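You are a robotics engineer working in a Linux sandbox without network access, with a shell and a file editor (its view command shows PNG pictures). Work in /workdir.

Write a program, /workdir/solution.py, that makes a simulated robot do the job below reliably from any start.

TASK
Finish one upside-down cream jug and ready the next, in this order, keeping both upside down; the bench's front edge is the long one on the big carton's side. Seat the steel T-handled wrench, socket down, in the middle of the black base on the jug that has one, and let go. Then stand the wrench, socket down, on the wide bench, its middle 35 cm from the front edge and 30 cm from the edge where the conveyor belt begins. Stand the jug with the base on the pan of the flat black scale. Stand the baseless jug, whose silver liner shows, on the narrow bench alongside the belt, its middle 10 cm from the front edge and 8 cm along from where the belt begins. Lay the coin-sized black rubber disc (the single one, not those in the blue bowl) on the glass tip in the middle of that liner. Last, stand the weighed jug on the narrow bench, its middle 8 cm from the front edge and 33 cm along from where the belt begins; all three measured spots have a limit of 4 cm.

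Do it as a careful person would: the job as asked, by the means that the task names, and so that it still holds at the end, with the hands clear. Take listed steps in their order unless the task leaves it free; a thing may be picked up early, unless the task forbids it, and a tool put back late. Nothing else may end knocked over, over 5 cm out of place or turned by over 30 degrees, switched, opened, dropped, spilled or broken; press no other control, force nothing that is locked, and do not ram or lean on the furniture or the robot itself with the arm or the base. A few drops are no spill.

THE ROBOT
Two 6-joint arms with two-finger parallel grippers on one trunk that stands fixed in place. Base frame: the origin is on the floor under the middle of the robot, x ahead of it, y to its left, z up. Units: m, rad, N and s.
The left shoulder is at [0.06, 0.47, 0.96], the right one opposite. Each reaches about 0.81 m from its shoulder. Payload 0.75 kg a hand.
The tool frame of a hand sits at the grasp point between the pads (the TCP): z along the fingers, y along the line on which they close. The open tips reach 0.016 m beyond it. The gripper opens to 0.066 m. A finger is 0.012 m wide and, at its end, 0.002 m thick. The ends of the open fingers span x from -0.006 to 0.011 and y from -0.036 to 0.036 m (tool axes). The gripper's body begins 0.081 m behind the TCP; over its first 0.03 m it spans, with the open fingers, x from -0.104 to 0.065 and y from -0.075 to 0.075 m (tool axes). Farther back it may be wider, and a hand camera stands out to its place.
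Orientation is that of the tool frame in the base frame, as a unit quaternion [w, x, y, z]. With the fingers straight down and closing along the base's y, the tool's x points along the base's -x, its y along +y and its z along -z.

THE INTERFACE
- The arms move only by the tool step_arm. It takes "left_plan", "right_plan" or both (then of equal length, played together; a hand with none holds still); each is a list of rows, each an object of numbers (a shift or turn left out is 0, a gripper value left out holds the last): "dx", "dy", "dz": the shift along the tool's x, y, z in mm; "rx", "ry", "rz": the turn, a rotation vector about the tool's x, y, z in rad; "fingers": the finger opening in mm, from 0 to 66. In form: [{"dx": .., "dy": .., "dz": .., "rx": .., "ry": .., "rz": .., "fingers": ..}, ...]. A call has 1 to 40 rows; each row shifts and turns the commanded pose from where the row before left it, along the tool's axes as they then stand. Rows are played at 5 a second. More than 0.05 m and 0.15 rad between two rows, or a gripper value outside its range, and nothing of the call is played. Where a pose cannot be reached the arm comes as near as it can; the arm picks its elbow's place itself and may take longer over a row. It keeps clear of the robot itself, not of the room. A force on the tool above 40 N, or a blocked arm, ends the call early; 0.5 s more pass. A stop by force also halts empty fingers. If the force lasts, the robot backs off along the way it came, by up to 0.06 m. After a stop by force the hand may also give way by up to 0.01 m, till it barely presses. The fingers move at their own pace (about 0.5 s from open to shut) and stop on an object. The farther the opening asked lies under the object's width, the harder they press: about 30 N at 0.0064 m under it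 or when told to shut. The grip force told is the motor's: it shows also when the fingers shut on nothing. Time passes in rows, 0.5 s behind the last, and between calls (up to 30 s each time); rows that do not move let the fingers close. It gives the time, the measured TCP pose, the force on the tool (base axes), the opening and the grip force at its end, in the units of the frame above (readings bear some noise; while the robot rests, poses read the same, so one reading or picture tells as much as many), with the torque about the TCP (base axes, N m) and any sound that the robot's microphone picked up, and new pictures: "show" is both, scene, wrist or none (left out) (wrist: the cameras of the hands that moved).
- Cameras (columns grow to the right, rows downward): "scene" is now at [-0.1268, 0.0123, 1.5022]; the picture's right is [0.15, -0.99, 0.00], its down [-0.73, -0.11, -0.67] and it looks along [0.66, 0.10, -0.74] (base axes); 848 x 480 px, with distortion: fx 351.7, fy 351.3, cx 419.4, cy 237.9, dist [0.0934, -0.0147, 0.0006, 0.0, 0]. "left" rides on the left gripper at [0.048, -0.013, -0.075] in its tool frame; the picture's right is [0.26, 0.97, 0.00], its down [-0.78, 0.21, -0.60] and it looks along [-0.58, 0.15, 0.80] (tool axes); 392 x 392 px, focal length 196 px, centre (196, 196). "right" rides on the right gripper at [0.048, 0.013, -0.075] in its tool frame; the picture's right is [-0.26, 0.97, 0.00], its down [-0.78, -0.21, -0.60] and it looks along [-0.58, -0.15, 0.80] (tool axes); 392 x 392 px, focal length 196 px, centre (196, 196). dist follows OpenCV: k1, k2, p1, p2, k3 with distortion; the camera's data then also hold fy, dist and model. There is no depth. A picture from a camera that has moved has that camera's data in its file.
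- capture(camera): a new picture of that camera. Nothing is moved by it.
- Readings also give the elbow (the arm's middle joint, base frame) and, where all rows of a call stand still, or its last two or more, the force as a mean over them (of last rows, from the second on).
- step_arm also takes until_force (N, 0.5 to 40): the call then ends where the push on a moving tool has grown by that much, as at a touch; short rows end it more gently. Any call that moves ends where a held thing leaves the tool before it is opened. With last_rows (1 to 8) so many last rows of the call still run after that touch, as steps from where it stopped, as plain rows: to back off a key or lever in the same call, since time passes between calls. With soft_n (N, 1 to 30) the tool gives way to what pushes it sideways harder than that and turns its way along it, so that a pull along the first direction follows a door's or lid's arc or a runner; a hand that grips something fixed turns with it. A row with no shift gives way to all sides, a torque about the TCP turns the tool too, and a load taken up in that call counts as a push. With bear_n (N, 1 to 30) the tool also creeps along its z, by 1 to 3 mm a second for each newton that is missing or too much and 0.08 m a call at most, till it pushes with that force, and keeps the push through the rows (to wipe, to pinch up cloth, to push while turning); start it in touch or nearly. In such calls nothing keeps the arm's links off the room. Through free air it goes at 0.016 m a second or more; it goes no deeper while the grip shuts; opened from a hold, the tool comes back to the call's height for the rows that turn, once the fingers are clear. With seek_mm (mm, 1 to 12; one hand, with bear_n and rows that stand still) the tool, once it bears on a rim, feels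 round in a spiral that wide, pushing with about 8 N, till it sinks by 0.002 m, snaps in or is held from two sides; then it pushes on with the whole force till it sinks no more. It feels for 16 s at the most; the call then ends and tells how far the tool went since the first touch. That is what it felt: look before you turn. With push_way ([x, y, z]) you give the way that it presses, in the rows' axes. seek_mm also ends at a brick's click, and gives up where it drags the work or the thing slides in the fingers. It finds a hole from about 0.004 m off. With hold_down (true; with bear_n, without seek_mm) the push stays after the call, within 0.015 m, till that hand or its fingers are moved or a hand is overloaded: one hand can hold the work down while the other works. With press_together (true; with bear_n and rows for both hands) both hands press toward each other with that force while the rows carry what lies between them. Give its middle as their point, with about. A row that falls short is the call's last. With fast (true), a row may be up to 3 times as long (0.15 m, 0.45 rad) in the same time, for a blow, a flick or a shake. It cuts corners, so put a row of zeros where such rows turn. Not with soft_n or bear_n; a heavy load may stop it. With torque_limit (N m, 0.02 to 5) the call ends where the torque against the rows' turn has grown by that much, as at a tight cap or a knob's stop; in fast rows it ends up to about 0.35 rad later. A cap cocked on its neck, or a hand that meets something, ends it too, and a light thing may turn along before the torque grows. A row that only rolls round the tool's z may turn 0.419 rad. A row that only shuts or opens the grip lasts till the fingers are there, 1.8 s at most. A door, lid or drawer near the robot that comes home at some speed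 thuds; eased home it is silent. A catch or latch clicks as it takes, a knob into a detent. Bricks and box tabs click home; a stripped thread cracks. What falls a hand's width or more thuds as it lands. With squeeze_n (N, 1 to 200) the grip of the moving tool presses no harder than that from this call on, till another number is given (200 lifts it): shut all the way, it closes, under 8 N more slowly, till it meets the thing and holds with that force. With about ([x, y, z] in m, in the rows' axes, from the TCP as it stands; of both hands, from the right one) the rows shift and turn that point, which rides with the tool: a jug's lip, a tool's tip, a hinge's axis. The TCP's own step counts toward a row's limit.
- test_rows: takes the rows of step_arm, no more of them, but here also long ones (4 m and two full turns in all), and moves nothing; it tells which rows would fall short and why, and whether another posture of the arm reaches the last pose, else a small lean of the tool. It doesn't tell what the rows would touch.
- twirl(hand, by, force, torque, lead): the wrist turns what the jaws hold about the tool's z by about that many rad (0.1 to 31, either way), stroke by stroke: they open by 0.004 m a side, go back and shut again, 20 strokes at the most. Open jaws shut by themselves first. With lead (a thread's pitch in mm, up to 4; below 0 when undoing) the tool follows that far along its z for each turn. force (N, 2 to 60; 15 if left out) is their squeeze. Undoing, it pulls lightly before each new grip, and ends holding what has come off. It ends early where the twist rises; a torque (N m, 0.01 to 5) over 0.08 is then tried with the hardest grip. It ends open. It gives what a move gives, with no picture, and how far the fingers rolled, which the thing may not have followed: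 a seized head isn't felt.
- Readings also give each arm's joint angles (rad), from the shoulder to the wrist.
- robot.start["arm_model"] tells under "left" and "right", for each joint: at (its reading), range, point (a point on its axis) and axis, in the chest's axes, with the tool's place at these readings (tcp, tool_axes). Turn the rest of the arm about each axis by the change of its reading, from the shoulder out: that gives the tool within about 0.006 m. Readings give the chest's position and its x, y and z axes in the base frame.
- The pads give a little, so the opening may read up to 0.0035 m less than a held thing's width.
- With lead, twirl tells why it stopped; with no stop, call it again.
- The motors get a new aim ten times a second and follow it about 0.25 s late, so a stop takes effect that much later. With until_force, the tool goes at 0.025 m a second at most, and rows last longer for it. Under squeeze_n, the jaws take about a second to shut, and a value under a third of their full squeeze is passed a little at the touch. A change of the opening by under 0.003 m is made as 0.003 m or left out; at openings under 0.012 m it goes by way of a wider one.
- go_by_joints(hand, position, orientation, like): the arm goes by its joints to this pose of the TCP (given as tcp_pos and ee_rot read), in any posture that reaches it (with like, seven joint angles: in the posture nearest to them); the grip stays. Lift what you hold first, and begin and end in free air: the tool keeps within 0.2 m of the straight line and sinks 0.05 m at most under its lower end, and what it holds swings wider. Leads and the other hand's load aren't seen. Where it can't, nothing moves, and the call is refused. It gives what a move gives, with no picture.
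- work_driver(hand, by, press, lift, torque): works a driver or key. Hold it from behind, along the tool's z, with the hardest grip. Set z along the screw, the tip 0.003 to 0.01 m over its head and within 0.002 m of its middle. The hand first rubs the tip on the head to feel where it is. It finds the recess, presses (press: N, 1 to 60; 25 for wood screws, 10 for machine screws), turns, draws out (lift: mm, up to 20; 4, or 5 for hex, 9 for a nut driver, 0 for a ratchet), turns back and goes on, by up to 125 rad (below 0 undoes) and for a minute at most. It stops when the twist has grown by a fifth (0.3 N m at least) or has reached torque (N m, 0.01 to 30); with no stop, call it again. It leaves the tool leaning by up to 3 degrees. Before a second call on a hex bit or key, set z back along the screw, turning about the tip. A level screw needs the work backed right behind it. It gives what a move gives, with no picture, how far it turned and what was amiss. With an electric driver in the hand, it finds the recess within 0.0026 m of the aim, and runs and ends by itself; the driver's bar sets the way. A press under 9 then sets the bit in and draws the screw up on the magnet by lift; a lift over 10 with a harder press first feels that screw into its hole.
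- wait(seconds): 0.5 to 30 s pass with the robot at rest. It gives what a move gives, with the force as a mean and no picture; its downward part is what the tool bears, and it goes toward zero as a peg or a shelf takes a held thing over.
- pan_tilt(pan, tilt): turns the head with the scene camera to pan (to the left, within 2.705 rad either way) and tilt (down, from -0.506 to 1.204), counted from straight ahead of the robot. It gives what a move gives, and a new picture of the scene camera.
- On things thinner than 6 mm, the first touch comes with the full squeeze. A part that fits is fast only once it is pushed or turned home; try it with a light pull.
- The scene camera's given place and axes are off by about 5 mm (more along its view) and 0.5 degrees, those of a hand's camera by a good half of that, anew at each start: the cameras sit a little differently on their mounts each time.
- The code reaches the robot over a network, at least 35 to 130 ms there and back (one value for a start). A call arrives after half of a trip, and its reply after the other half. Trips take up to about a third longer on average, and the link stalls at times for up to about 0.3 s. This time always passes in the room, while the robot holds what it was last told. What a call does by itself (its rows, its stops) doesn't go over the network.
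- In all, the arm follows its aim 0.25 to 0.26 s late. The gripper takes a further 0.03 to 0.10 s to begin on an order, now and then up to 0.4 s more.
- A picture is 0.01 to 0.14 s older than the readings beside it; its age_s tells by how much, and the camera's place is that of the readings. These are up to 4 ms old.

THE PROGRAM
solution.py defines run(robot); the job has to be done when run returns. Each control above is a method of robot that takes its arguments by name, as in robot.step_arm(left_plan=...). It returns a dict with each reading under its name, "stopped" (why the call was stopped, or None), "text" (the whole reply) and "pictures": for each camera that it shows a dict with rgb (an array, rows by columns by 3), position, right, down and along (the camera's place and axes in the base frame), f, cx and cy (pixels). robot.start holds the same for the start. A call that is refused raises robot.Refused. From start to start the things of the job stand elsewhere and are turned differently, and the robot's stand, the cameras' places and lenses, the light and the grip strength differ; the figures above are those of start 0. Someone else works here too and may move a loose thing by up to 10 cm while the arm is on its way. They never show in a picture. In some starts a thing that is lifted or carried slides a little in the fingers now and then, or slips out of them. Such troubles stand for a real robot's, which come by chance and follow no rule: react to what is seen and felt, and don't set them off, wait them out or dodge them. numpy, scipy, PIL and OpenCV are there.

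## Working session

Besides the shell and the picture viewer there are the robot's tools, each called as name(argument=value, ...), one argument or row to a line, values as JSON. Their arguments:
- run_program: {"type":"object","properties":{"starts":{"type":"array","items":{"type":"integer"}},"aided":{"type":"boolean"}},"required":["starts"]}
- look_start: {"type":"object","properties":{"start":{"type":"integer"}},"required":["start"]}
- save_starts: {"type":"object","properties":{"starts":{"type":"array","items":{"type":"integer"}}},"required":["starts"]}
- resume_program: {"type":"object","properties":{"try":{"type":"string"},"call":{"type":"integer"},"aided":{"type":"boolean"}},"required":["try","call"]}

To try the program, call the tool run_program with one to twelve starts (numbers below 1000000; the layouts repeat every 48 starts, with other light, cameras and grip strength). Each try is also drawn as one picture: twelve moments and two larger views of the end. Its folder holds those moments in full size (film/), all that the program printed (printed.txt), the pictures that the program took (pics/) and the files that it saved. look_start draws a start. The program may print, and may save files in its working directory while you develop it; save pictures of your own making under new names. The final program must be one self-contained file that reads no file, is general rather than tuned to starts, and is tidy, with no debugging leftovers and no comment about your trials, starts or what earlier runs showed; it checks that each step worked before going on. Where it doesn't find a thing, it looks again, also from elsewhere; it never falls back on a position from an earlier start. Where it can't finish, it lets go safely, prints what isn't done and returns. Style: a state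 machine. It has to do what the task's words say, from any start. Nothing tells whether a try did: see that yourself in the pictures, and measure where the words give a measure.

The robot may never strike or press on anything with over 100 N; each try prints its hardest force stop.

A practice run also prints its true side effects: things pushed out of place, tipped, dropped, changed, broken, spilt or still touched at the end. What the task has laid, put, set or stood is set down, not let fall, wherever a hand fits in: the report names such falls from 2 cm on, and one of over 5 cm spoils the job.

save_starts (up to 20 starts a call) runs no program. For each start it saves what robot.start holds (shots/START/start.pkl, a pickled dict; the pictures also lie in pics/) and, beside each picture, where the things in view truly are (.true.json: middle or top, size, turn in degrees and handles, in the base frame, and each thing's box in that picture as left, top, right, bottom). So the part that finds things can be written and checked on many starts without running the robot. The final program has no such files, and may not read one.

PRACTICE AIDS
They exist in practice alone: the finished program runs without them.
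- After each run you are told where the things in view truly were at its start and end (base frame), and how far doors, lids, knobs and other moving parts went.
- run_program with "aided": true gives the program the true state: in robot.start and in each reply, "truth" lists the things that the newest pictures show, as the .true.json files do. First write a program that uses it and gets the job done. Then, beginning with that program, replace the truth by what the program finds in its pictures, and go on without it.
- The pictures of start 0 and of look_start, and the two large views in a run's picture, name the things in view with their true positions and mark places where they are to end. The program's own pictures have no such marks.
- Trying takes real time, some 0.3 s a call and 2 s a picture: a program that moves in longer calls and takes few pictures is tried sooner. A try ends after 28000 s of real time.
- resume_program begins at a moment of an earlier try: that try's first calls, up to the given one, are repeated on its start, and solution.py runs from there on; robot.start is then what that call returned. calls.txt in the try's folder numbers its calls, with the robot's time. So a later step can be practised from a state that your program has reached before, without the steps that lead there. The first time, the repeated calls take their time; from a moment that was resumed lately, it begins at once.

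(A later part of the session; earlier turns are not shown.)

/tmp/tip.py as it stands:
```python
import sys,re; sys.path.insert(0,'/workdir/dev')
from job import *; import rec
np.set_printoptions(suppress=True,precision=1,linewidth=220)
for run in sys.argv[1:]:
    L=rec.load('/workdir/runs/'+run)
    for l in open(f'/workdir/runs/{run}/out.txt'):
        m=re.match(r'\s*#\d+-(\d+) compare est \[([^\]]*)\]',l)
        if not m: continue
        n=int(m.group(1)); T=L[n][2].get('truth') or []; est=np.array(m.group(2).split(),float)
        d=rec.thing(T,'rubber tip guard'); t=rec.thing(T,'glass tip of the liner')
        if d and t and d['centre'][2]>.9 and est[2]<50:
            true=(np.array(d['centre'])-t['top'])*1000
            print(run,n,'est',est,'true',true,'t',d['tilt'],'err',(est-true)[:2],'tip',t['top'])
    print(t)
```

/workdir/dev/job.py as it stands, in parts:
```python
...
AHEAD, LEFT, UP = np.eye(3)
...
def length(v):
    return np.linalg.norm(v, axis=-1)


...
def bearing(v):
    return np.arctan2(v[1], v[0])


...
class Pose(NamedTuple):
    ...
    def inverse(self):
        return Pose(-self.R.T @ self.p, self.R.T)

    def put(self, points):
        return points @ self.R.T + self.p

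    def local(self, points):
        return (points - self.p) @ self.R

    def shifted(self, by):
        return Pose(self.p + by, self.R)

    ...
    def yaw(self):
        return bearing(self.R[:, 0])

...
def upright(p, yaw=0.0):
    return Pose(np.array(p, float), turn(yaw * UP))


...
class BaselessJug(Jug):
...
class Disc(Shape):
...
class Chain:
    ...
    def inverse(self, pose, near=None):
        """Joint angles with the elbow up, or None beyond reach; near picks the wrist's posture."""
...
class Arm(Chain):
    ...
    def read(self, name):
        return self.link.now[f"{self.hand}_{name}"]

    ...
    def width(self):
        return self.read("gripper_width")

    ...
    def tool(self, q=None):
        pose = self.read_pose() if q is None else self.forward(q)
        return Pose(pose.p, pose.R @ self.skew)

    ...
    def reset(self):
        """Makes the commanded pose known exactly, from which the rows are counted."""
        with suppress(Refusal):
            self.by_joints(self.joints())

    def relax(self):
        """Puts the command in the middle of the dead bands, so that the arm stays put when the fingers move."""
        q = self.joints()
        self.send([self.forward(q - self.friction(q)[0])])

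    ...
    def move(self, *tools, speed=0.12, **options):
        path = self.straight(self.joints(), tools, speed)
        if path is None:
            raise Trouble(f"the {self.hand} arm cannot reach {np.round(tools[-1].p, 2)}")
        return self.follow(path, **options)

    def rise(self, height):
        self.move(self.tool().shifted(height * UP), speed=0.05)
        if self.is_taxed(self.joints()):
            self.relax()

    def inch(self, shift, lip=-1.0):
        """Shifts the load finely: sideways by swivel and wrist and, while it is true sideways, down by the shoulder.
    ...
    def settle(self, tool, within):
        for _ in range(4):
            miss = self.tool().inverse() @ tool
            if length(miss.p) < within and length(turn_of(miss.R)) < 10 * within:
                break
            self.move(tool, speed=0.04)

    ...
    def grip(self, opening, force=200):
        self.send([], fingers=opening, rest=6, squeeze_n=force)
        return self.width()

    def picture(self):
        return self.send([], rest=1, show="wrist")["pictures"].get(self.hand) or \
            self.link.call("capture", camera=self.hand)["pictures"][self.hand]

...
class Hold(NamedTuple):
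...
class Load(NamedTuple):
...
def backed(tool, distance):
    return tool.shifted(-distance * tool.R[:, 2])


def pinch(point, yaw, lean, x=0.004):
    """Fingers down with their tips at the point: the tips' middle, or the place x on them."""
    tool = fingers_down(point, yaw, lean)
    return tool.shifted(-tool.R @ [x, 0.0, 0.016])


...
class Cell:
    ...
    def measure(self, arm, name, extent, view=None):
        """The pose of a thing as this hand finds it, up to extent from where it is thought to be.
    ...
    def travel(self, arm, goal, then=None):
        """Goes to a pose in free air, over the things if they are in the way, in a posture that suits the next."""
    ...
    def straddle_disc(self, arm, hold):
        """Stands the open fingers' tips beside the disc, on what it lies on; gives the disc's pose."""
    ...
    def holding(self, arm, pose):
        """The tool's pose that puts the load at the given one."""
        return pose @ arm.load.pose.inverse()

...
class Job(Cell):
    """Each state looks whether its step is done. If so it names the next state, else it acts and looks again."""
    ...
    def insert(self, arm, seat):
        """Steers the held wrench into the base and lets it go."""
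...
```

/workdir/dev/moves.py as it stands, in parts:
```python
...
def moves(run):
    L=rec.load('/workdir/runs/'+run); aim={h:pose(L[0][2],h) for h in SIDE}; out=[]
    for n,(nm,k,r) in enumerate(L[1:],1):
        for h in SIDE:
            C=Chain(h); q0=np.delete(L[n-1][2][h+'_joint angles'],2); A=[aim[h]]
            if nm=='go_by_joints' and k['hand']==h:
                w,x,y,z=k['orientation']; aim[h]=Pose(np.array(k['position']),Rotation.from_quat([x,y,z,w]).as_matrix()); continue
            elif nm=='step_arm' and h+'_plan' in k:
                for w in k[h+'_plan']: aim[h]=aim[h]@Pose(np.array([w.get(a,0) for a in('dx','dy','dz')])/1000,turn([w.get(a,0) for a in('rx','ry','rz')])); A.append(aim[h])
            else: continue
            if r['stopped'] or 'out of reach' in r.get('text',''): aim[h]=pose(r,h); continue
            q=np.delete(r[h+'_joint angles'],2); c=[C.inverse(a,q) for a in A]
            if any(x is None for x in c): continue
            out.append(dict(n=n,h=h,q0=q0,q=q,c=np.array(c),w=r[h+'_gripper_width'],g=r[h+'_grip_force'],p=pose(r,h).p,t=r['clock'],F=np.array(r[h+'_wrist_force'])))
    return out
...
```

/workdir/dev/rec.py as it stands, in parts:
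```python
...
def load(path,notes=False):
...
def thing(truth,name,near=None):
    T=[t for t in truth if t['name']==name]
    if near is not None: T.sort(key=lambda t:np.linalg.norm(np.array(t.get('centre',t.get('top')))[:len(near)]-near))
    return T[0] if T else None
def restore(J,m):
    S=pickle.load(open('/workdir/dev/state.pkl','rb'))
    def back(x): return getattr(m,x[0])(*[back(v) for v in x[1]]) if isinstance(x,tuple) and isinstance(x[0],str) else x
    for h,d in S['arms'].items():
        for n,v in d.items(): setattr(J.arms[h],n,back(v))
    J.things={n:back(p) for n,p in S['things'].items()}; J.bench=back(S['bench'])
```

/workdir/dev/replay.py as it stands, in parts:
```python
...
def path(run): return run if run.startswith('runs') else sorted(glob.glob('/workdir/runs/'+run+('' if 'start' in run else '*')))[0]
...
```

```bash
cd /workdir; cat > /tmp/crop.py <<'E'
import sys; sys.path.insert(0,'/workdir/dev')
import rec, cv2, numpy as np
ims=[]
for a in sys.argv[2:]:
    if 'start' in a: L=rec.load('/workdir/runs/'+a); continue
    P=L[int(a)][2]['pictures']; im=[v for k,v in P.items() if k!='scene'][0]['rgb']
    ims.append(cv2.resize(im[120:300,110:310,::-1],None,fx=2.6,fy=2.6,interpolation=cv2.INTER_CUBIC))
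c=int(sys.argv[1])
while len(ims)%c: ims.append(ims[0]*0)
cv2.imwrite('/workdir/view/a.png',np.vstack([np.hstack(ims[i:i+c]) for i in range(0,len(ims),c)]))
E
./py /tmp/crop.py 3 028_start6 199 218 240 268 028_start2 187 207; ./py /tmp/tip.py 028_start6 028_start2 028_start12 | cut -c1-150 | awk 'NR%2==0' | head -40
```

```text
028_start6 202 est [ 1.6  0.1 11.5] true [ 2.  0. 15.] t 1 err [-0.4  0.1] tip [0.388, -0.079, 0.943]
028_start6 220 est [-0.5 -1.9 16.1] true [-1. -2. 19.] t 1 err [0.5 0.1] tip [0.388, -0.079, 0.943]
028_start6 240 est [-1.  -1.8  3.9] true [0. 0. 5.] t 7 err [-1.  -1.8] tip [0.388, -0.079, 0.944]
028_start6 249 est [ 0.3  0.4 15.6] true [ 1.  2. 18.] t 2 err [-0.7 -1.6] tip [0.388, -0.079, 0.943]
028_start6 271 est [ 1.8  0.9 14. ] true [ 4.  2. 21.] t 24 err [-2.2 -1.1] tip [0.388, -0.079, 0.943]
028_start6 303 est [-1.  -1.4  3. ] true [1. 2. 9.] t 26 err [-2.  -3.4] tip [0.388, -0.079, 0.944]
028_start6 318 est [0.2 0.9 2.5] true [ 3.  4. 10.] t 25 err [-2.8 -3.1] tip [0.388, -0.079, 0.943]
028_start6 345 est [-0.   0.2 17.2] true [ 0.  2. 24.] t 24 err [-0.  -1.8] tip [0.388, -0.079, 0.943]
028_start6 363 est [ 1.2 -0.3 13.3] true [ 4.  1. 21.] t 24 err [-2.8 -1.3] tip [0.388, -0.079, 0.943]
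028_start6 391 est [ 0.2 -0.8  2.7] true [ 3.  3. 10.] t 25 err [-2.8 -3.8] tip [0.388, -0.079, 0.943]
028_start6 423 est [-1.1 -0.9 13.9] true [ 0.  1. 16.] t 1 err [-1.1 -1.9] tip [0.388, -0.079, 0.943]
028_start6 444 est [-1.3  0.6  2.6] true [2. 3. 9.] t 25 err [-3.3 -2.4] tip [0.388, -0.079, 0.944]
028_start6 454 est [ 0.3  0.1 13.7] true [ 2.  3. 21.] t 24 err [-1.7 -2.9] tip [0.388, -0.079, 0.943]
028_start6 473 est [ 1.   0.5 14.1] true [ 3.  2. 22.] t 24 err [-2.  -1.5] tip [0.388, -0.079, 0.943]
028_start6 505 est [-3.   2.5  8.6] true [ 1.  3. 10.] t 25 err [-4.  -0.5] tip [0.388, -0.079, 0.943]
028_start6 531 est [-8.5  6.8 46.2] true [-31. -14.  51.] t 3 err [22.5 20.8] tip [0.388, -0.079, 0.943]
028_start2 187 est [-1.4 -1.  43.6] true [-2. -2. 48.] t 1 err [0.6 1. ] tip [0.434, -0.036, 0.943]
028_start2 197 est [-0.2 -0.9 10.5] true [-1. -1. 14.] t 1 err [0.8 0.1] tip [0.434, -0.036, 0.943]
028_start2 210 est [ 1.3  1.7 15.5] true [ 0.  1. 20.] t 7 err [1.3 0.7] tip [0.434, -0.036, 0.943]
028_start2 243 est [1.6 0.3 3.2] true [0. 0. 7.] t 12 err [1.6 0.3] tip [0.434, -0.036, 0.944]
028_start2 299 est [ 0.5 -0.4 13.1] true [ 0.  0. 16.] t 2 err [ 0.5 -0.4] tip [0.434, -0.036, 0.943]
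028_start2 313 est [ 1.9  0.5 15.1] true [ 1.  3. 21.] t 20 err [ 0.9 -2.5] tip [0.434, -0.036, 0.943]
028_start2 355 est [-0.9 -0.5  3.2] true [ 0.  2. 10.] t 25 err [-0.9 -2.5] tip [0.434, -0.035, 0.944]
028_start2 367 est [ 0.8 -0.2 15.6] true [ 0.  0. 23.] t 25 err [ 0.8 -0.2] tip [0.434, -0.036, 0.943]
028_start2 401 est [ 1.   0.3 14.2] true [ 2.  3. 21.] t 26 err [-1.  -2.7] tip [0.434, -0.036, 0.943]
028_start2 432 est [-4.4  6.  45.2] true [-5.  7. 56.] t 50 err [ 0.6 -1. ] tip [0.434, -0.036, 0.943]
028_start2 461 est [-0.8 -0.5 10.4] true [-1.  1. 21.] t 51 err [ 0.2 -1.5] tip [0.434, -0.036, 0.943]
028_start2 512 est [-0.3 -0.4 13.9] true [ 5.  2. 14.] t 4 err [-5.3 -2.4] tip [0.434, -0.036, 0.943]
028_start2 546 est [ 0.1  0.6 15.7] true [ 4.  5. 19.] t 25 err [-3.9 -4.4] tip [0.435, -0.036, 0.943]
028_start2 580 est [ 1.5  1.1 14.4] true [ 7.  4. 18.] t 25 err [-5.5 -2.9] tip [0.435, -0.036, 0.943]
028_start2 615 est [-0.6  0.6  6. ] true [4. 4. 9.] t 25 err [-4.6 -3.4] tip [0.436, -0.035, 0.944]
028_start2 623 est [-0.1  0.2 10.4] true [ 6.  5. 14.] t 25 err [-6.1 -4.8] tip [0.435, -0.036, 0.943]
028_start2 643 est [-0.2  0.6 14.1] true [ 3.  4. 18.] t 25 err [-3.2 -3.4] tip [0.435, -0.036, 0.943]
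028_start2 677 est [ 0.1 -0.  14. ] true [ 6.  3. 18.] t 23 err [-5.9 -3. ] tip [0.435, -0.036, 0.943]
028_start2 761 est [ 0.5 -0.7 41.6] true [ 1.  0. 44.] t 1 err [-0.5 -0.7] tip [0.436, -0.035, 0.943]
028_start2 770 est [ 0.3 -0.7 10.2] true [ 2.  1. 12.] t 2 err [-1.7 -1.7] tip [0.436, -0.035, 0.943]
028_start2 804 est [ 1.4 -0.2 15.3] true [ 3.  2. 20.] t 24 err [-1.6 -2.2] tip [0.436, -0.035, 0.943]
028_start2 842 est [-0.5  1.2  4.8] true [2. 3. 9.] t 25 err [-2.5 -1.8] tip [0.436, -0.035, 0.944]
028_start2 876 est [-0.3 -0.3  4.9] true [ 2.  2. 10.] t 25 err [-2.3 -2.3] tip [0.437, -0.033, 0.944]
028_start2 891 est [-0.7  0.7  9.2] true [ 3.  4. 14.] t 26 err [-3.7 -3.3] tip [0.436, -0.035, 0.943]
```

View /workdir/view/a.png

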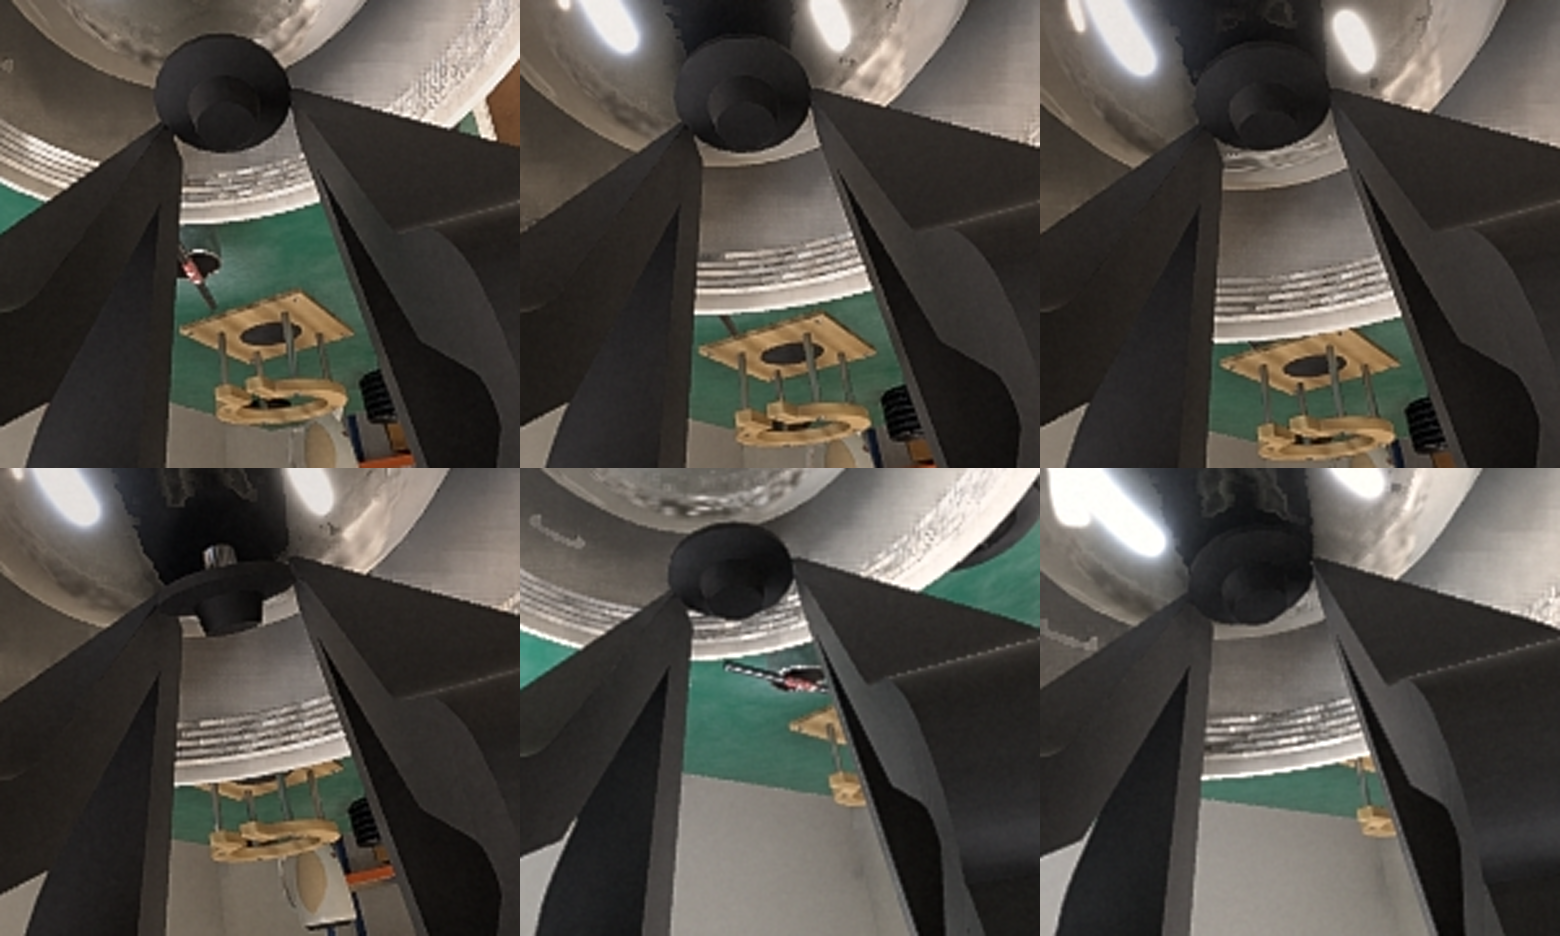

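```bash
cd /workdir; sed -n '138,214p' runs/028_start12/out.txt | grep -v ' S ' | grep -v 'held H\|check_load\|H Baseless' | cut -c1-200; grep -n -B3 -A1 STOP runs/028_start12/out.txt | cut -c1-220 | head -50
```

```text
#176 lay_disc t=377.1 socket w [707. 296. 756.] y-98 t0 z0.72; based va [ 588. -192.  859.] y70 t0 z0.738; baseless [462. -86. 841.] y-6 t0 z0.72; rubber t [ 430. -260.  724.] y-90 t0 z0.72
  #176-176 is_seated False true [  -7.1 -176.6 -223. ] t0 dyaw -39.0 cpu 0.0
  #177-177 choose right z [0.12, 0.42, -0.9] p [ 432.2 -259.6  738. ] q [  22.1   32.9  117.    54.4   19.6 -102.9] dyaw 1 q [ 42.1  24.   78.8  11.   55.2 -37.9] cpu 0.1
  #179 find H Disc 1.00/43 [ 413.  -255.9  719.8] yaw -0.6 tilt [0.5 0.8] d [-15.5  -0.2   1.3]
  #181 find H Disc 1.00/71 [ 418.8 -249.7  719.7] yaw -0.6 tilt [1.3 1.3] d [ 5.8  6.1 -0. ]
  #183 find H Disc 1.00/82 [ 421.3 -250.   719.3] yaw -0.6 tilt [1.7 1.6] d [ 2.5 -0.3 -0.5]
  #188 find H Disc 1.00/90 [ 425.1 -250.6  719.2] yaw -0.6 tilt [2.2 1.9] d [ 3.9 -0.6 -0.1]
  #182-188 straddle_disc [-0.1  1.8 -1. ] cpu 0.2
Trouble while laying the disc on the glass tip: the fingers did not shut on the disc as they should.
#189 let_go t=401.0 
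  #191-192 by_joints [ 21.4  23.3 121.6  44.8  22.6 -93.4] [ 21.3  23.3 121.6  44.3  22.7 -93. ] t 406.2 cpu 0.0
#192 lay_disc t=406.2 socket w [707. 296. 756.] y-98 t0 z0.72; based va [ 588. -192.  859.] y70 t0 z0.738; baseless [462. -86. 841.] y-6 t0 z0.72; rubber t [ 431. -257.  724.] y-93 t0 z0.72
  #192-192 is_seated False true [  -6.1 -173.6 -223. ] t0 dyaw -42.0 cpu 0.0
  #194-194 choose right z [0.15, 0.25, -0.96] p [ 434.9 -254.8  737.7] q [ 27.9  33.  113.3  13.1  19.1 -44.1] dyaw 1 q [ 45.6  28.7  69.2  -0.4  66.3 -15. ] cpu 0.1
  #196 find H Disc 1.00/43 [ 421.2 -253.7  720.1] yaw -0.7 tilt [-0.   0.5] d [-5.2 -5.6  0.9]
  #198 find H Disc 1.00/71 [ 424.3 -251.2  719. ] yaw -0.6 tilt [1.  0.9] d [ 3.1  2.5 -1.1]
  #200 find H Disc 1.00/81 [ 426.7 -251.3  719.1] yaw -0.6 tilt [1.4 0.8] d [ 2.5 -0.   0.1]
  #205 find H Disc 0.99/89 [ 428.2 -252.5  718.3] yaw -0.6 tilt [1.8 1.9] d [ 1.6 -1.2 -0.8]
  #199-205 straddle_disc [ 0.3  1.5 -1.1] cpu 0.2
  #194-206 take w 23.4 off [-5.1  4.8 -1.8] skew [-4.2 -2.1  1.4] held-nominal [0.3 0.5 0.2] cpu 0.4
  #207 STOP stretch 0.378 the right arm was stopped: stopped in row 4 (right hand): the held thing left the tool; the commanded pose is now the measured one
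Trouble while laying the disc on the glass tip: the right arm was stopped: stopped in row 4 (right hand): the held thing left the tool; the commanded pose is now the measured one.
#207 let_go t=437.1 
  #209-210 by_joints [ 27.5  20.6 115.9  10.7  28.4 -41.6] [ 27.5  20.5 115.9  10.6  28.5 -41.5] t 442.3 cpu 0.0
#210 lay_disc t=442.3 socket w [707. 296. 756.] y-98 t0 z0.72; based va [ 588. -192.  859.] y70 t0 z0.738; baseless [462. -86. 841.] y-6 t0 z0.72; rubber t [ 432. -257.  724.] y-92 t0 z0.72
  #210-210 is_seated False true [  -5.1 -173.6 -223. ] t0 dyaw -41.0 cpu 0.0
  #212-212 choose right z [0.12, 0.42, -0.9] p [ 434.5 -256.7  737.9] q [  22.5   33.2  116.3   53.5   19.7 -101.5] dyaw 1 q [ 42.1  24.   78.8  11.   55.2 -37.9] cpu 0.1
  #214 find H Disc 1.00/44 [ 415.5 -252.9  719.6] yaw -0.7 tilt [0.7 0.6] d [-13.8  -0.7   1.4]
  #216 find H Disc 1.00/70 [ 420.2 -246.7  719.5] yaw -0.7 tilt [1.4 1.2] d [ 4.7  6.1 -0.1]
  #218 find H Disc 1.00/81 [ 423.4 -247.1  719.4] yaw -0.7 tilt [1.7 1.5] d [ 3.2 -0.3 -0.1]
  #223 find H Disc 1.00/90 [ 427.6 -247.2  718.7] yaw -0.7 tilt [2.3 1.9] d [ 4.2 -0.1 -0.7]
  #228 find H Disc 0.99/89 [ 427.2 -248.2  719. ] yaw -0.7 tilt [2.2 2.1] d [-0.3 -1.   0.4]
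  #217-228 straddle_disc [-1.7 -0.4 -0.1] cpu 0.2
  #212-229 take w 24.2 off [-7.1  8.6 -1. ] skew [-4.2 -2.1  1.4] held-nominal [-0.4 -1.4  0.4] cpu 0.4
  #232-233 compare est [-18.4 -56.5 169. ] [ 0.3 -0.6 -3.2] true [-23.1 -55.6 168. ] t1 dyaw -37.0 cpu 0.2
  #234-235 compare est [-4.5  1.1 40.6] [0.2 0.1 0.1] true [-4.1  1.4 41. ] t1 dyaw -35.0 cpu 0.2
  #237-238 compare est [ 0.7 -2.6 13.7] [0.7 0.4 0.1] true [ 0.9 -1.6 13. ] t1 dyaw -36.0 cpu 0.1
  #238-249 inch [-0.7  2.6 -0. ] lead [-0.5 13.9 -1.  -3.5 -4.1  3.8] cpu 0.1
  #249-250 compare est [-0.5 -0.2 11.6] [0.9 0.3 0.3] true [-0.1  0.4 11. ] t1 dyaw -35.0 cpu 0.1
  #250-258 inch [ 0.5  0.2 -9.6] lead [-1.3 18.3 -1.2 -1.7  0.6 -0.2] cpu 0.1
  #258-259 compare est [-0.5 -1.1  2.3] [-2.9  2.4  0.1] true [0.9 0.4 1. ] t1 dyaw -37.0 cpu 0.8
#263 lay_disc t=519.1 socket w [707. 296. 756.] y-98 t0 z0.72; based va [ 588. -192.  859.] y70 t0 z0.738; baseless [462. -86. 841.] y-6 t0 z0.72; rubber t [438. -83. 948.] y-87 t0 z0.944
62-  #68-81 take w 7.8 off [ 0.8  5.  -4.4] skew [ 2.6 -0.8  3.7] held-nominal [-0.3  0.1  0.1] cpu 3.2
63-  #84 held H Wrench 0.53/105 [ 442.3 -167.8  983.2] yaw 37.7 tilt [ 1.3 -3.6] d [ 4.1 -3.7 -2.8]
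64-  #83-84 check_load w 7.8 socket w [ 430. -172. 1027.] y-146 t2 z0.987 cpu 2.2
65:  #85 STOP stretch 0.580 the left arm was stopped: stopped in row 10 (left hand): the force on the tool passed its limit at 40 N (the readings are from after the stop); the co
66:  #86 STOP stretch 0.583 the left arm was stopped: stopped in row 6 (left hand): the force on the tool passed its limit at 40 N (the readings are from after the stop); the com
67:  #87 STOP stretch 0.583 the left arm was stopped: stopped in row 3 (left hand): the force on the tool passed its limit at 40 N (the readings are from after the stop); the com
68:  #88 STOP stretch 0.584 the left arm was stopped: stopped in row 8 (left hand): the force on the tool passed its limit at 40 N (the readings are from after the stop); the com
69-Trouble with the wrench: the left arm was stopped: stopped in row 8 (left hand): the force on the tool passed its limit at 40 N (the readings are from after the stop); the commanded pose is now the measured one.
70:  #89 STOP stretch 0.584 the left arm was stopped: stopped in row 3 (left hand): the force on the tool passed its limit at 40 N (the readings are from after the stop); the com
71:  #92 STOP stretch 0.588 the left arm was stopped: stopped in row 4 (left hand): the force on the tool passed its limit at 40 N (the readings are from after the stop); the com
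72-  #93-94 by_joints [  8.7  49.9  75.4  -6.1 -11.5  98.6] [  8.7  49.   73.9  -7.9 -10.2  99.2] t 164.5 cpu 0.0
--
167-  #205 find H Disc 0.99/89 [ 428.2 -252.5  718.3] yaw -0.6 tilt [1.8 1.9] d [ 1.6 -1.2 -0.8]
168-  #199-205 straddle_disc [ 0.3  1.5 -1.1] cpu 0.2
169-  #194-206 take w 23.4 off [-5.1  4.8 -1.8] skew [-4.2 -2.1  1.4] held-nominal [0.3 0.5 0.2] cpu 0.4
170:  #207 STOP stretch 0.378 the right arm was stopped: stopped in row 4 (right hand): the held thing left the tool; the commanded pose is now the measured one
171-Trouble while laying the disc on the glass tip: the right arm was stopped: stopped in row 4 (right hand): the held thing left the tool; the commanded pose is now the measured one.
```

```bash
cd /workdir; cat dev/exp_disc.py; echo ------; cat dev/state.py; echo -----; cat dev/replay.py; cat build.sh; cat dev/ed.py; head -3 runs/028_start6/calls.txt; sed -n 178,184p runs/028_start6/calls.txt | cut -c1-200
```

```text
import sys; sys.path.insert(0,'/workdir/dev')
import numpy as np, rec
from job import *
np.set_printoptions(suppress=True,precision=1)
def run(robot):
    R=rec.Rec(robot); link=Link(R); arm=Arm(link,'right')
    def st(tag=''):
        arm.picture(); d=rec.thing(R.truth,'rubber tip guard'); t=rec.thing(R.truth,'glass tip of the liner')
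        m=np.array(d['centre'])-t['top']-[0,0,.004]
        if tag: print(tag,m*1000,'tilt',d['tilt'],d['foot_top_z'],'w',arm.width(),arm.read('wrist_force'))
        return m
    def goto(g,n=6,tag=''):
        for i in range(n):
            m=st()
            e=np.array(g)/1000-m
            if np.abs(e[:2]).max()<.0006 and abs(e[2])<.0016: break
            arm.move(arm.tool().shifted(e),speed=.02)
        st(tag)
    arm.by_joints(arm.joints()-[0,.03,0,0,0,0])
    for off in OFFS:
        goto([*off,12],8,f'over {off}')
        arm.move(arm.tool().shifted([0,0,-.006]),speed=.02); st('  mid')
        arm.move(arm.tool().shifted([0,0,-.006]),speed=.02); st('  low')
        if off is not OFFS[-1]: arm.move(arm.tool().shifted([0,0,.014]),speed=.02)
    arm.grip(.03); st('released')
OFFS=[(2,0),(0,3),(-4,0),(0,0)]
------
import sys,pickle,io,contextlib
from replay import *
run,stop=sys.argv[1],int(sys.argv[2]); S={}
def plain(x):
    if hasattr(x,'_fields'): return (type(x).__name__,[plain(v) for v in x])
    return x
def hook(m,J,F):
    f=m.Arm.send
    def send(a,*p,**k):
        if F.n==stop and not S:
            S.update(arms={h:{n:plain(getattr(b,n)) for n in ('aim','sag','skew','mount','offset','load')} for h,b in J.arms.items()},things={n:plain(p) for n,p in J.things.items()},bench=plain(J.bench)); raise End
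        return f(a,*p,**k)
    m.Arm.send=send
with contextlib.redirect_stdout(io.StringIO()): replay(run,stop+5,hook=hook)
pickle.dump(S,open('/workdir/dev/state.pkl','wb')); print(S['arms']['left']['sag'],S['arms']['right']['sag'])
-----
import sys,glob,os,importlib.util; sys.path.insert(0,'/workdir/dev')
import rec, numpy as np
np.set_printoptions(linewidth=200,suppress=True,precision=3)
class End(BaseException): pass
class Fake:
    class Refused(Exception): pass
    def __init__(s,L,stop): s.L=L; s.n=0; s.start=L[0][2]; s.stop=stop
    def __getattr__(s,name):
        def call(**kw):
            if s.n>=min(s.stop,len(s.L)-1): raise End
            if name=='go_by_joints' and (s.L[s.n+1][0]!=name or np.abs(np.subtract(kw['position'],s.L[s.n+1][1]['position'])).max()>1e-6): raise s.Refused('replayed')
            s.n+=1; assert s.L[s.n][0]==name,(s.n,name,s.L[s.n][0]); return s.L[s.n][2]
        return call
def path(run): return run if run.startswith('runs') else sorted(glob.glob('/workdir/runs/'+run+('' if 'start' in run else '*')))[0]
def module(run,own=True):
    f=path(run)+'/job.py' if own else '/workdir/dev/job.py'
    sp=importlib.util.spec_from_file_location('jobm',f); m=importlib.util.module_from_spec(sp); sp.loader.exec_module(m); return m
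def replay(run,stop,m=None,hook=None):
    m=m or module(run); L=rec.load(path(run)); F=Fake(L,stop); J=m.Job(F)
    if hook: hook(m,J,F)
    try: J.run()
    except End: pass
    return m,J,F
#!/bin/bash
cd /workdir && cat src/p*.py > dev/job.py
def sub(f,a,b,n=1):
    f=f if '/' in f else __import__('glob').glob(f'/workdir/src/p{f}*.py')[0]
    s=open(f).read(); assert s.count(a)>=1,(f,a); open(f,'w').write(s.replace(a,b) if n==0 else s.replace(a,b,n))
def cut(f,a,b,new):
    f=f if '/' in f else __import__('glob').glob(f'/workdir/src/p{f}*.py')[0]
    s=open(f).read(); i=s.index(a); j=s.index(b,i) if b else len(s); open(f,'w').write(s[:i]+new+s[j:])
1 0.8 s go_by_joints
2 1.6 s step_arm
3 6.8 s step_arm
178 356.1 s step_arm
179 360.3 s step_arm
180 361.3 s pan_tilt
181 362.7 s pan_tilt
182 367.0 s step_arm
183 367.8 s step_arm
184 369.3 s step_arm
```

```bash
cd /workdir; ./py dev/state.py 028_start6 187 && cat > dev/exp_knob.py <<'E'
import sys; sys.path.insert(0,'/workdir/dev')
import numpy as np, rec, job
from job import *
np.set_printoptions(suppress=True,precision=1,linewidth=200)
def run(robot):
    R=rec.Rec(robot); J=Job(R); rec.restore(J,job); arm=J.arms['right']; arm.reset()
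    def st(tag=''):
        arm.picture(); d=rec.thing(R.truth,'rubber tip guard'); t=rec.thing(R.truth,'glass tip of the liner') or {'top':[0,0,0]}
        m=np.array(d['centre'])-t['top']-[0,0,.004]
        if tag: print(R.n,tag,m*1000,'tilt',d['tilt'],d['foot_top_z'],'w',arm.width(),arm.read('grip_force'),'tool',arm.tool().p*1000)
        return m
    def goto(g,n=6,tag=''):
        for i in range(n):
            e=np.array(g)/1000-st()
            if np.abs(e[:2]).max()<.0006 and abs(e[2])<.0026: break
            if abs(e[2])>.0026 or length(e)>.004: arm.move(arm.tool().shifted(e),speed=.04)
            else: arm.inch(e*[1,1,0])
        st(tag)
    pose=J.measure(arm,'disc',.008); yaw=bearing(-arm.tool().R[:,0])
    hold=Hold(pose.inverse()@pinch(pose.p+.001*UP,yaw,.2,.005),.022,(0,1),0,3.)
    arm.move(backed(pose@hold.tool,.02),fingers=hold.opening)
    pose=J.straddle_disc(arm,hold); print((pose@hold.tool).local(arm.tool().p)*1000); st('straddled')
    for f in (2,):
        arm.grip(0,f); st(f'shut {f}')
    arm.load=Load('disc',Disc(),hold,arm.tool().inverse()@pose,pose,arm.width(),arm.sag.copy()); J.things.pop('disc')
    arm.rise(.03); st('lifted')
    arm.grip(0,4); st('4N')
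    jug=J.things['baseless'].shifted(arm.offset); seat=upright(jug.put(BaselessJug.SEAT*UP),pose.yaw())
    J.travel(arm,J.holding(arm,seat.shifted(.06*UP))); st('over')
    for off in OFFS:
        goto([*off,12],8,f'over {off}')
        arm.inch(np.array([0,0,-.01]),.006); st('  low')
        if off is not OFFS[-1]: arm.rise(.012)
    arm.relax(); arm.grip(.024); st('released')
OFFS=[(0,2),(0,4),(-4,0),(0,0)]
E
cp dev/exp_knob.py solution.py
```

```text
[-0.003 -0.002  0.004 -0.     0.002 -0.004] [-0.001  0.     0.003  0.006 -0.002 -0.006]
```

resume_program(
  try="028_start6",
  call=187,
  aided=true,
)

```text
start 6: the program crashed; ended at 405 s after 20 calls; force stops 0; side effects: none; picture: runs/029_start6/film.png
truly, at the start (base frame, m): socket wrench middle [0.388, -0.338, 0.756], turned -136.0 degrees; jug base middle [0.378, -0.172, 0.96], turned 78.0 degrees; based vacuum jug middle [0.383, -0.148, 0.841], turned 78.0 degrees; baseless vacuum jug middle [0.438, 0.067, 0.841], turned 0.0 degrees; rubber tip guard middle [0.38, -0.26, 0.724], turned -90.0 degrees; glass tip of the liner top [0.413, 0.067, 0.943], turned -120.0 degrees; jug lid middle [0.379, -0.169, 0.729], turned to 0.0 degrees (shut 0.0, open 70.0); jug base middle [0.459, -0.5, 0.896], turned -52.0 degrees; jug base middle [0.461, -0.5, 0.878], turned 80.0 degrees; jug base middle [0.461, -0.5, 0.86], turned -171.0 degrees
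truly, at the end (base frame, m): socket wrench middle [0.639, 0.288, 0.756], turned -110.0 degrees; jug base middle [0.539, -0.216, 0.978], turned 74.0 degrees; end bench top [0.73, 0.75, 0.72], turned -90.0 degrees; based vacuum jug middle [0.546, -0.193, 0.859], turned 74.0 degrees; baseless vacuum jug middle [0.413, -0.082, 0.841], turned -6.0 degrees; rubber tip guard middle [0.381, -0.26, 0.724], turned -90.0 degrees; glass tip of the liner top [0.388, -0.079, 0.943], turned -126.0 degrees; jug lid middle [0.54, -0.214, 0.747], turned to 0.0 degrees (shut 0.0, open 70.0); kitchen scale middle [0.55, -0.25, 0.729], turned 0.0 degrees; kitchen scale tare button middle [0.605, -0.336, 0.739], slid to -0.0 (shut 0.0, open 0.002); jug base middle [0.459, -0.5, 0.896], turned -52.0 degrees
truly, parts that move: jug lid turns from 0 (shut) to 70 (open) degrees: 0 at the start, 0 to 0 on the way, 0 at the end; emergency stop knob slides from 0 (shut) to 8 (open) mm: 0 at the start, 0 to 0 on the way, 0 at the end; speed dial turns from -110 (shut) to 110 (open) degrees: 0 at the start, 0 to 0 on the way, 0 at the end; mains switch turns from 0 (shut) to 90 (open) degrees: 90 at the start, 90 to 90 on the way, 90 at the end; jug lid turns from 0 (shut) to 70 (open) degrees: 0 at the start, 0 to 0 on the way, 0 at the end; jug lid turns from 0 (shut) to 70 (open) degrees: 0 at the start, 0 to 0 on the way, 0 at the end; kitchen scale tare button slides from 0 (shut) to 2 (open) mm: -0 at the start, -0 to -0 on the way, -0 at the end
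[-0.7 -2.3 -5.3]
10 straddled [  -8. -181. -224.] tilt 5 [0.717, 0.728] w 0.0223 0.7 tool [ 381.9 -260.   741.9]
12 shut 2 [  -7. -181. -224.] tilt 3 [0.718, 0.728] w 0.0187 1.3 tool [ 380.9 -259.1  742.4]
14 lifted [  -7. -181. -223.] tilt 0 [0.72, 0.728] w 0.0 3.2 tool [ 379.  -261.8  770. ]
16 4N [  -7. -181. -223.] tilt 0 [0.72, 0.728] w 0.0 3.1 tool [ 378.7 -262.2  770.3]
19 over [  -7. -181. -223.] tilt 0 [0.72, 0.728] w 0.0 3.9 tool [ 388.2  -78.  1024. ]
Traceback (most recent call last):
  File "solution.py", line 31, in run
    goto([*off,12],8,f'over {off}')
    ~~~~^^^^^^^^^^^^^^^^^^^^^^^^^^^
  File "solution.py", line 16, in goto
    if abs(e[2])>.0026 or length(e)>.004: arm.move(arm.tool().shifted(e),speed=.04)
                                          ~~~~~~~~^^^^^^^^^^^^^^^^^^^^^^^^^^^^^^^^^
  File "/workdir/dev/job.py", line 1040, in move
    raise Trouble(f"the {self.hand} arm cannot reach {np.round(tools[-1].p, 2)}")
job.Trouble: the right arm cannot reach [0.4 0.1 1.3]
```

```bash
cd /workdir; python3 - <<'E'
s=open('dev/exp_knob.py').read()
a=s.index("    hold=Hold(pose.inverse()"); b=s.index("    for f in (2,):")
s=s[:a]+'''    hold=Hold(pose.inverse()@pinch(pose.p+.003*UP,yaw,.2,.005),.034,(0,1),0,3.)
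    arm.move(backed(pose@hold.tool,.02),fingers=hold.opening)
    for i in range(4):
        pose=J.measure(arm,'disc',.008); m=(pose@hold.tool).local(arm.tool().p); print(m*1000)
        if length(m)<.0015: break
        arm.settle(pose@hold.tool,.001)
    arm.relax(); st('straddled')
'''+s[b:]
s=s.replace("for f in (2,):","for f in (3,):").replace("arm.grip(0,4); st('4N')","arm.grip(0,5); st('5N')")
open('dev/exp_knob.py','w').write(s)
E
cp dev/exp_knob.py solution.py
```

```text
(no output)
```

resume_program(
  try="028_start6",
  call=187,
  aided=true,
)

```text
start 6: the program crashed; ended at 403 s after 18 calls; force stops 0; side effects: none; picture: runs/030_start6/film.png
truly, at the start (base frame, m): socket wrench middle [0.388, -0.338, 0.756], turned -136.0 degrees; jug base middle [0.378, -0.172, 0.96], turned 78.0 degrees; based vacuum jug middle [0.383, -0.148, 0.841], turned 78.0 degrees; baseless vacuum jug middle [0.438, 0.067, 0.841], turned 0.0 degrees; rubber tip guard middle [0.38, -0.26, 0.724], turned -90.0 degrees; glass tip of the liner top [0.413, 0.067, 0.943], turned -120.0 degrees; jug lid middle [0.379, -0.169, 0.729], turned to 0.0 degrees (shut 0.0, open 70.0); jug base middle [0.459, -0.5, 0.896], turned -52.0 degrees; jug base middle [0.461, -0.5, 0.878], turned 80.0 degrees; jug base middle [0.461, -0.5, 0.86], turned -171.0 degrees
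truly, at the end (base frame, m): socket wrench middle [0.639, 0.288, 0.756], turned -110.0 degrees; jug base middle [0.539, -0.216, 0.978], turned 74.0 degrees; end bench top [0.73, 0.75, 0.72], turned -90.0 degrees; based vacuum jug middle [0.546, -0.193, 0.859], turned 74.0 degrees; baseless vacuum jug middle [0.413, -0.082, 0.841], turned -6.0 degrees; rubber tip guard middle [0.381, -0.26, 0.724], turned -89.0 degrees; glass tip of the liner top [0.388, -0.079, 0.943], turned -126.0 degrees; jug lid middle [0.54, -0.214, 0.747], turned to 0.0 degrees (shut 0.0, open 70.0); kitchen scale middle [0.55, -0.25, 0.729], turned 0.0 degrees; kitchen scale tare button middle [0.605, -0.336, 0.739], slid to -0.0 (shut 0.0, open 0.002); jug base middle [0.459, -0.5, 0.896], turned -52.0 degrees
truly, parts that move: jug lid turns from 0 (shut) to 70 (open) degrees: 0 at the start, 0 to 0 on the way, 0 at the end; kitchen scale tare button slides from 0 (shut) to 2 (open) mm: -0 at the start, -0 to -0 on the way, -0 at the end
[  2.1   0.2 -19.1]
[-0.2 -0.1  0.4]
8 straddled [  -8. -181. -223.] tilt 0 [0.72, 0.728] w 0.0338 0.0 tool [ 379.3 -260.   741. ]
10 shut 3 [  -7. -181. -223.] tilt 2 [0.719, 0.728] w 0.0194 3.8 tool [ 379.7 -260.2  741.6]
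12 lifted [  -7. -181. -223.] tilt 0 [0.72, 0.728] w 0.0 1.6 tool [ 376.4 -261.9  770.2]
14 5N [  -7. -181. -223.] tilt 0 [0.72, 0.728] w 0.0 1.2 tool [ 376.4 -262.   770.5]
17 over [  -7. -181. -223.] tilt 0 [0.72, 0.728] w 0.0 1.2 tool [ 386.2  -77.9 1022.7]
Traceback (most recent call last):
  File "solution.py", line 35, in run
    goto([*off,12],8,f'over {off}')
    ~~~~^^^^^^^^^^^^^^^^^^^^^^^^^^^
  File "solution.py", line 16, in goto
    if abs(e[2])>.0026 or length(e)>.004: arm.move(arm.tool().shifted(e),speed=.04)
                                          ~~~~~~~~^^^^^^^^^^^^^^^^^^^^^^^^^^^^^^^^^
  File "/workdir/dev/job.py", line 1040, in move
    raise Trouble(f"the {self.hand} arm cannot reach {np.round(tools[-1].p, 2)}")
job.Trouble: the right arm cannot reach [0.4 0.1 1.3]
```

```bash
cd /workdir; ./py /tmp/crop.py 3 030_start6 8 10 029_start6 12; python3 -c "
import cv2; im=cv2.imread('/workdir/view/a.png'); cv2.imwrite('/workdir/view/a.png',im[:330])"
```

```text
(no output)
```

View /workdir/view/a.png

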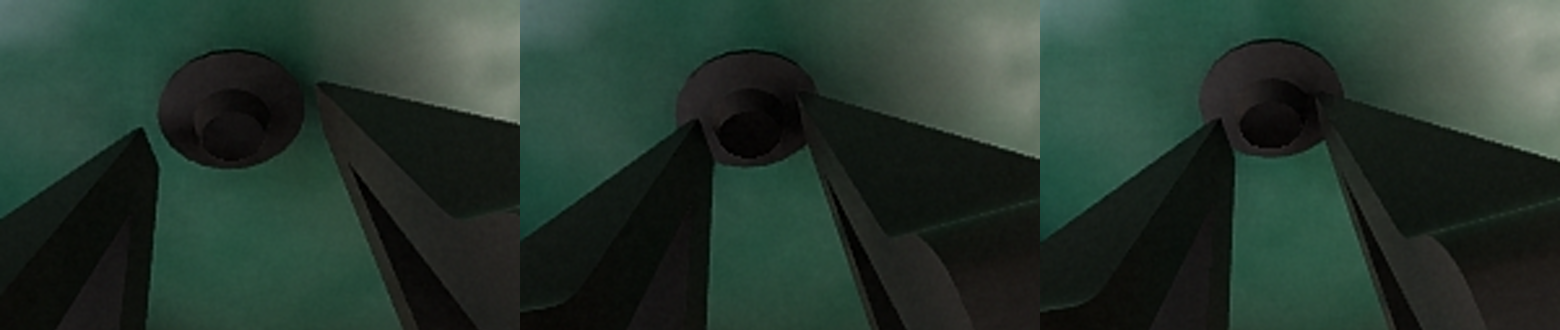

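```bash
cd /workdir; sed -i 's/pose.p+.003\*UP,yaw,.2,.005/pose.p+.0048*UP,yaw,.12,.005/; s/for f in (3,):/for f in (3,5):/' dev/exp_knob.py; cp dev/exp_knob.py solution.py
```

```text
(no output)
```

resume_program(
  try="028_start6",
  call=187,
  aided=true,
)

```text
start 6: the program ran to its end; ended at 545 s after 196 calls; force stops 0; side effects: none; picture: runs/031_start6/film.png
truly, at the start (base frame, m): socket wrench middle [0.388, -0.338, 0.756], turned -136.0 degrees; jug base middle [0.378, -0.172, 0.96], turned 78.0 degrees; based vacuum jug middle [0.383, -0.148, 0.841], turned 78.0 degrees; baseless vacuum jug middle [0.438, 0.067, 0.841], turned 0.0 degrees; rubber tip guard middle [0.38, -0.26, 0.724], turned -90.0 degrees; glass tip of the liner top [0.413, 0.067, 0.943], turned -120.0 degrees; jug lid middle [0.379, -0.169, 0.729], turned to 0.0 degrees (shut 0.0, open 70.0); jug base middle [0.459, -0.5, 0.896], turned -52.0 degrees; jug base middle [0.461, -0.5, 0.878], turned 80.0 degrees; jug base middle [0.461, -0.5, 0.86], turned -171.0 degrees
truly, at the end (base frame, m): socket wrench middle [0.639, 0.288, 0.756], turned -110.0 degrees; jug base middle [0.539, -0.216, 0.978], turned 74.0 degrees; end bench top [0.73, 0.75, 0.72], turned -90.0 degrees; based vacuum jug middle [0.546, -0.193, 0.859], turned 74.0 degrees; baseless vacuum jug middle [0.413, -0.082, 0.841], turned -6.0 degrees; rubber tip guard middle [0.388, -0.079, 0.948], turned -71.0 degrees; glass tip of the liner top [0.388, -0.079, 0.943], turned -126.0 degrees; kitchen scale middle [0.55, -0.25, 0.729], turned 0.0 degrees; kitchen scale tare button middle [0.605, -0.336, 0.739], slid to -0.0 (shut 0.0, open 0.002); jug base middle [0.4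, 0.28, 0.734], turned -90.0 degrees; jug base middle [0.459, -0.5, 0.896], turned -52.0 degrees; jug base middle [0.461, -0.5, 0.878], turned 80.0 degrees; jug base middle [0.461, -0.5, 0.86], turned -171.0 degrees
truly, parts that move: jug lid turns from 0 (shut) to 70 (open) degrees: 0 at the start, 0 to 0 on the way, 0 at the end; kitchen scale tare button slides from 0 (shut) to 2 (open) mm: -0 at the start, -0 to -0 on the way, -0 at the end
[  3.5  -0.7 -19.3]
[ 0.2 -0.2 -0. ]
10 straddled [  -8. -181. -223.] tilt 0 [0.72, 0.728] w 0.0338 0.0 tool [ 379.9 -258.2  743.2]
12 shut 3 [  -9. -180. -222.] tilt 1 [0.72, 0.729] w 0.0068 24.8 tool [ 380.4 -258.3  744.4]
14 shut 5 [  -9. -180. -222.] tilt 1 [0.72, 0.729] w 0.0068 25.0 tool [ 380.3 -258.2  744.5]
16 lifted [ -10. -180. -193.] tilt 1 [0.749, 0.758] w 0.0068 24.8 tool [ 379.2 -258.3  773. ]
18 5N [ -10. -180. -193.] tilt 1 [0.749, 0.758] w 0.0068 24.9 tool [ 378.8 -258.5  773.2]
21 over [-3. -2. 62.] tilt 3 [1.004, 1.014] w 0.0068 24.4 tool [ 386.7  -76.3 1026.6]
43 over (0, 2) [ 0.  2. 12.] tilt 3 [0.954, 0.964] w 0.0068 24.3 tool [389.7 -73.3 976. ]
74   low [0. 4. 7.] tilt 0 [0.95, 0.958] w 0.0068 24.8 tool [390.7 -71.7 970.7]
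79 over (0, 4) [ 0.  4. 11.] tilt 0 [0.954, 0.962] w 0.0068 25.5 tool [390.3 -71.1 975.3]
110   low [1. 5. 7.] tilt 2 [0.949, 0.959] w 0.0068 25.4 tool [391.4 -70.1 970.4]
119 over (-4, 0) [-4.  0. 13.] tilt 0 [0.956, 0.964] w 0.0068 24.7 tool [386.3 -74.7 977. ]
150   low [-4.  0.  7.] tilt 4 [0.949, 0.959] w 0.0068 24.7 tool [386.6 -74.9 970.6]
162 over (0, 0) [ 0.  0. 10.] tilt 3 [0.952, 0.962] w 0.0068 24.3 tool [390.8 -75.3 974.3]
193   low [0. 0. 7.] tilt 2 [0.949, 0.959] w 0.0068 24.7 tool [391.2 -74.5 970.6]
196 released [0. 0. 1.] tilt 0 [0.943, 0.952] w 0.0238 0.0 tool [391.5 -73.4 972.9]
```

```bash
cd /workdir; cp dev/stub.py solution.py; cat dev/seen.py; cat dev/draw.py | head -30; grep -c "held H Disc" runs/0*/out.txt | grep -v ':0'
```

```text
import sys,glob; sys.path.insert(0,'/workdir/dev')
from job import *; import rec, draw; from mont import mont
np.set_printoptions(linewidth=200,suppress=True,precision=1)
def sights(run,shape=None):
    L=rec.load('/workdir/runs/'+run,notes=True); calls=[x for x in L if x[0]!='note']; out=[]
    for n,k,r in L:
        if n=='note' and k['tag']=='see' and (shape is None or k['shape'] in shape):
            r=calls[k['n']][2]; h=[c for c in r['pictures'] if c!='scene'][0]
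            k=dict(k,run=run,hand=h,pic=r['pictures'][h],truth=r.get('truth'),reply=r); out.append(k)
    return out
def view_of(k):
    v=View(k['pic'],Pose(*k['cam'])); v.free=np.unpackbits(k['free'])[:392*392].reshape(392,392); return v
def pose_of(k): return Pose(*(k['seen'][0] if k['seen'] else k['near']))
def crop(v,things,point,half,k=4,g=.7):
    im=draw.overlay(v,things,k,g); c=((v.project(point)+.5)*k).astype(int); h=half*k
    return np.pad(im,((h,h),(h,h),(0,0)))[max(c[1],0):max(c[1],0)+2*h,max(c[0],0):max(c[0],0)+2*h].copy()
from job import *
def overlay(view,things,s=2,g=.7,crop=None):
    im=np.uint8(255*(view.rgb[...,::-1]/255.)**g); im=np.where(view.free[...,None]>0,im,(im*.6+[70,0,0]).astype(np.uint8))
    im=cv2.resize(im,None,fx=s,fy=s,interpolation=cv2.INTER_CUBIC)
    for shape,pose in things:
        rows=shape.outline(pose.local(view.pose.p)); px,n=view.lay(rows,pose); off,tr=view.edges(px,n,rows[:,9:],1.5)
        for u,o,t,v in zip(px,off,tr,view.sees(px)):
            if v: cv2.circle(im,tuple(np.int32((u+.5)*s*8-4)),12,(0,200,0) if t>.5 and abs(o)<.9 else (0,0,255),-1,cv2.LINE_AA,3)
    if crop is not None: im=im[int(crop[1]*s):int(crop[3]*s),int(crop[0]*s):int(crop[2]*s)]
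    return np.ascontiguousarray(im)
runs/024_start4/out.txt:9
runs/026_start4/out.txt:21
runs/028_start12/out.txt:6
runs/028_start2/out.txt:60
runs/028_start6/out.txt:42
```

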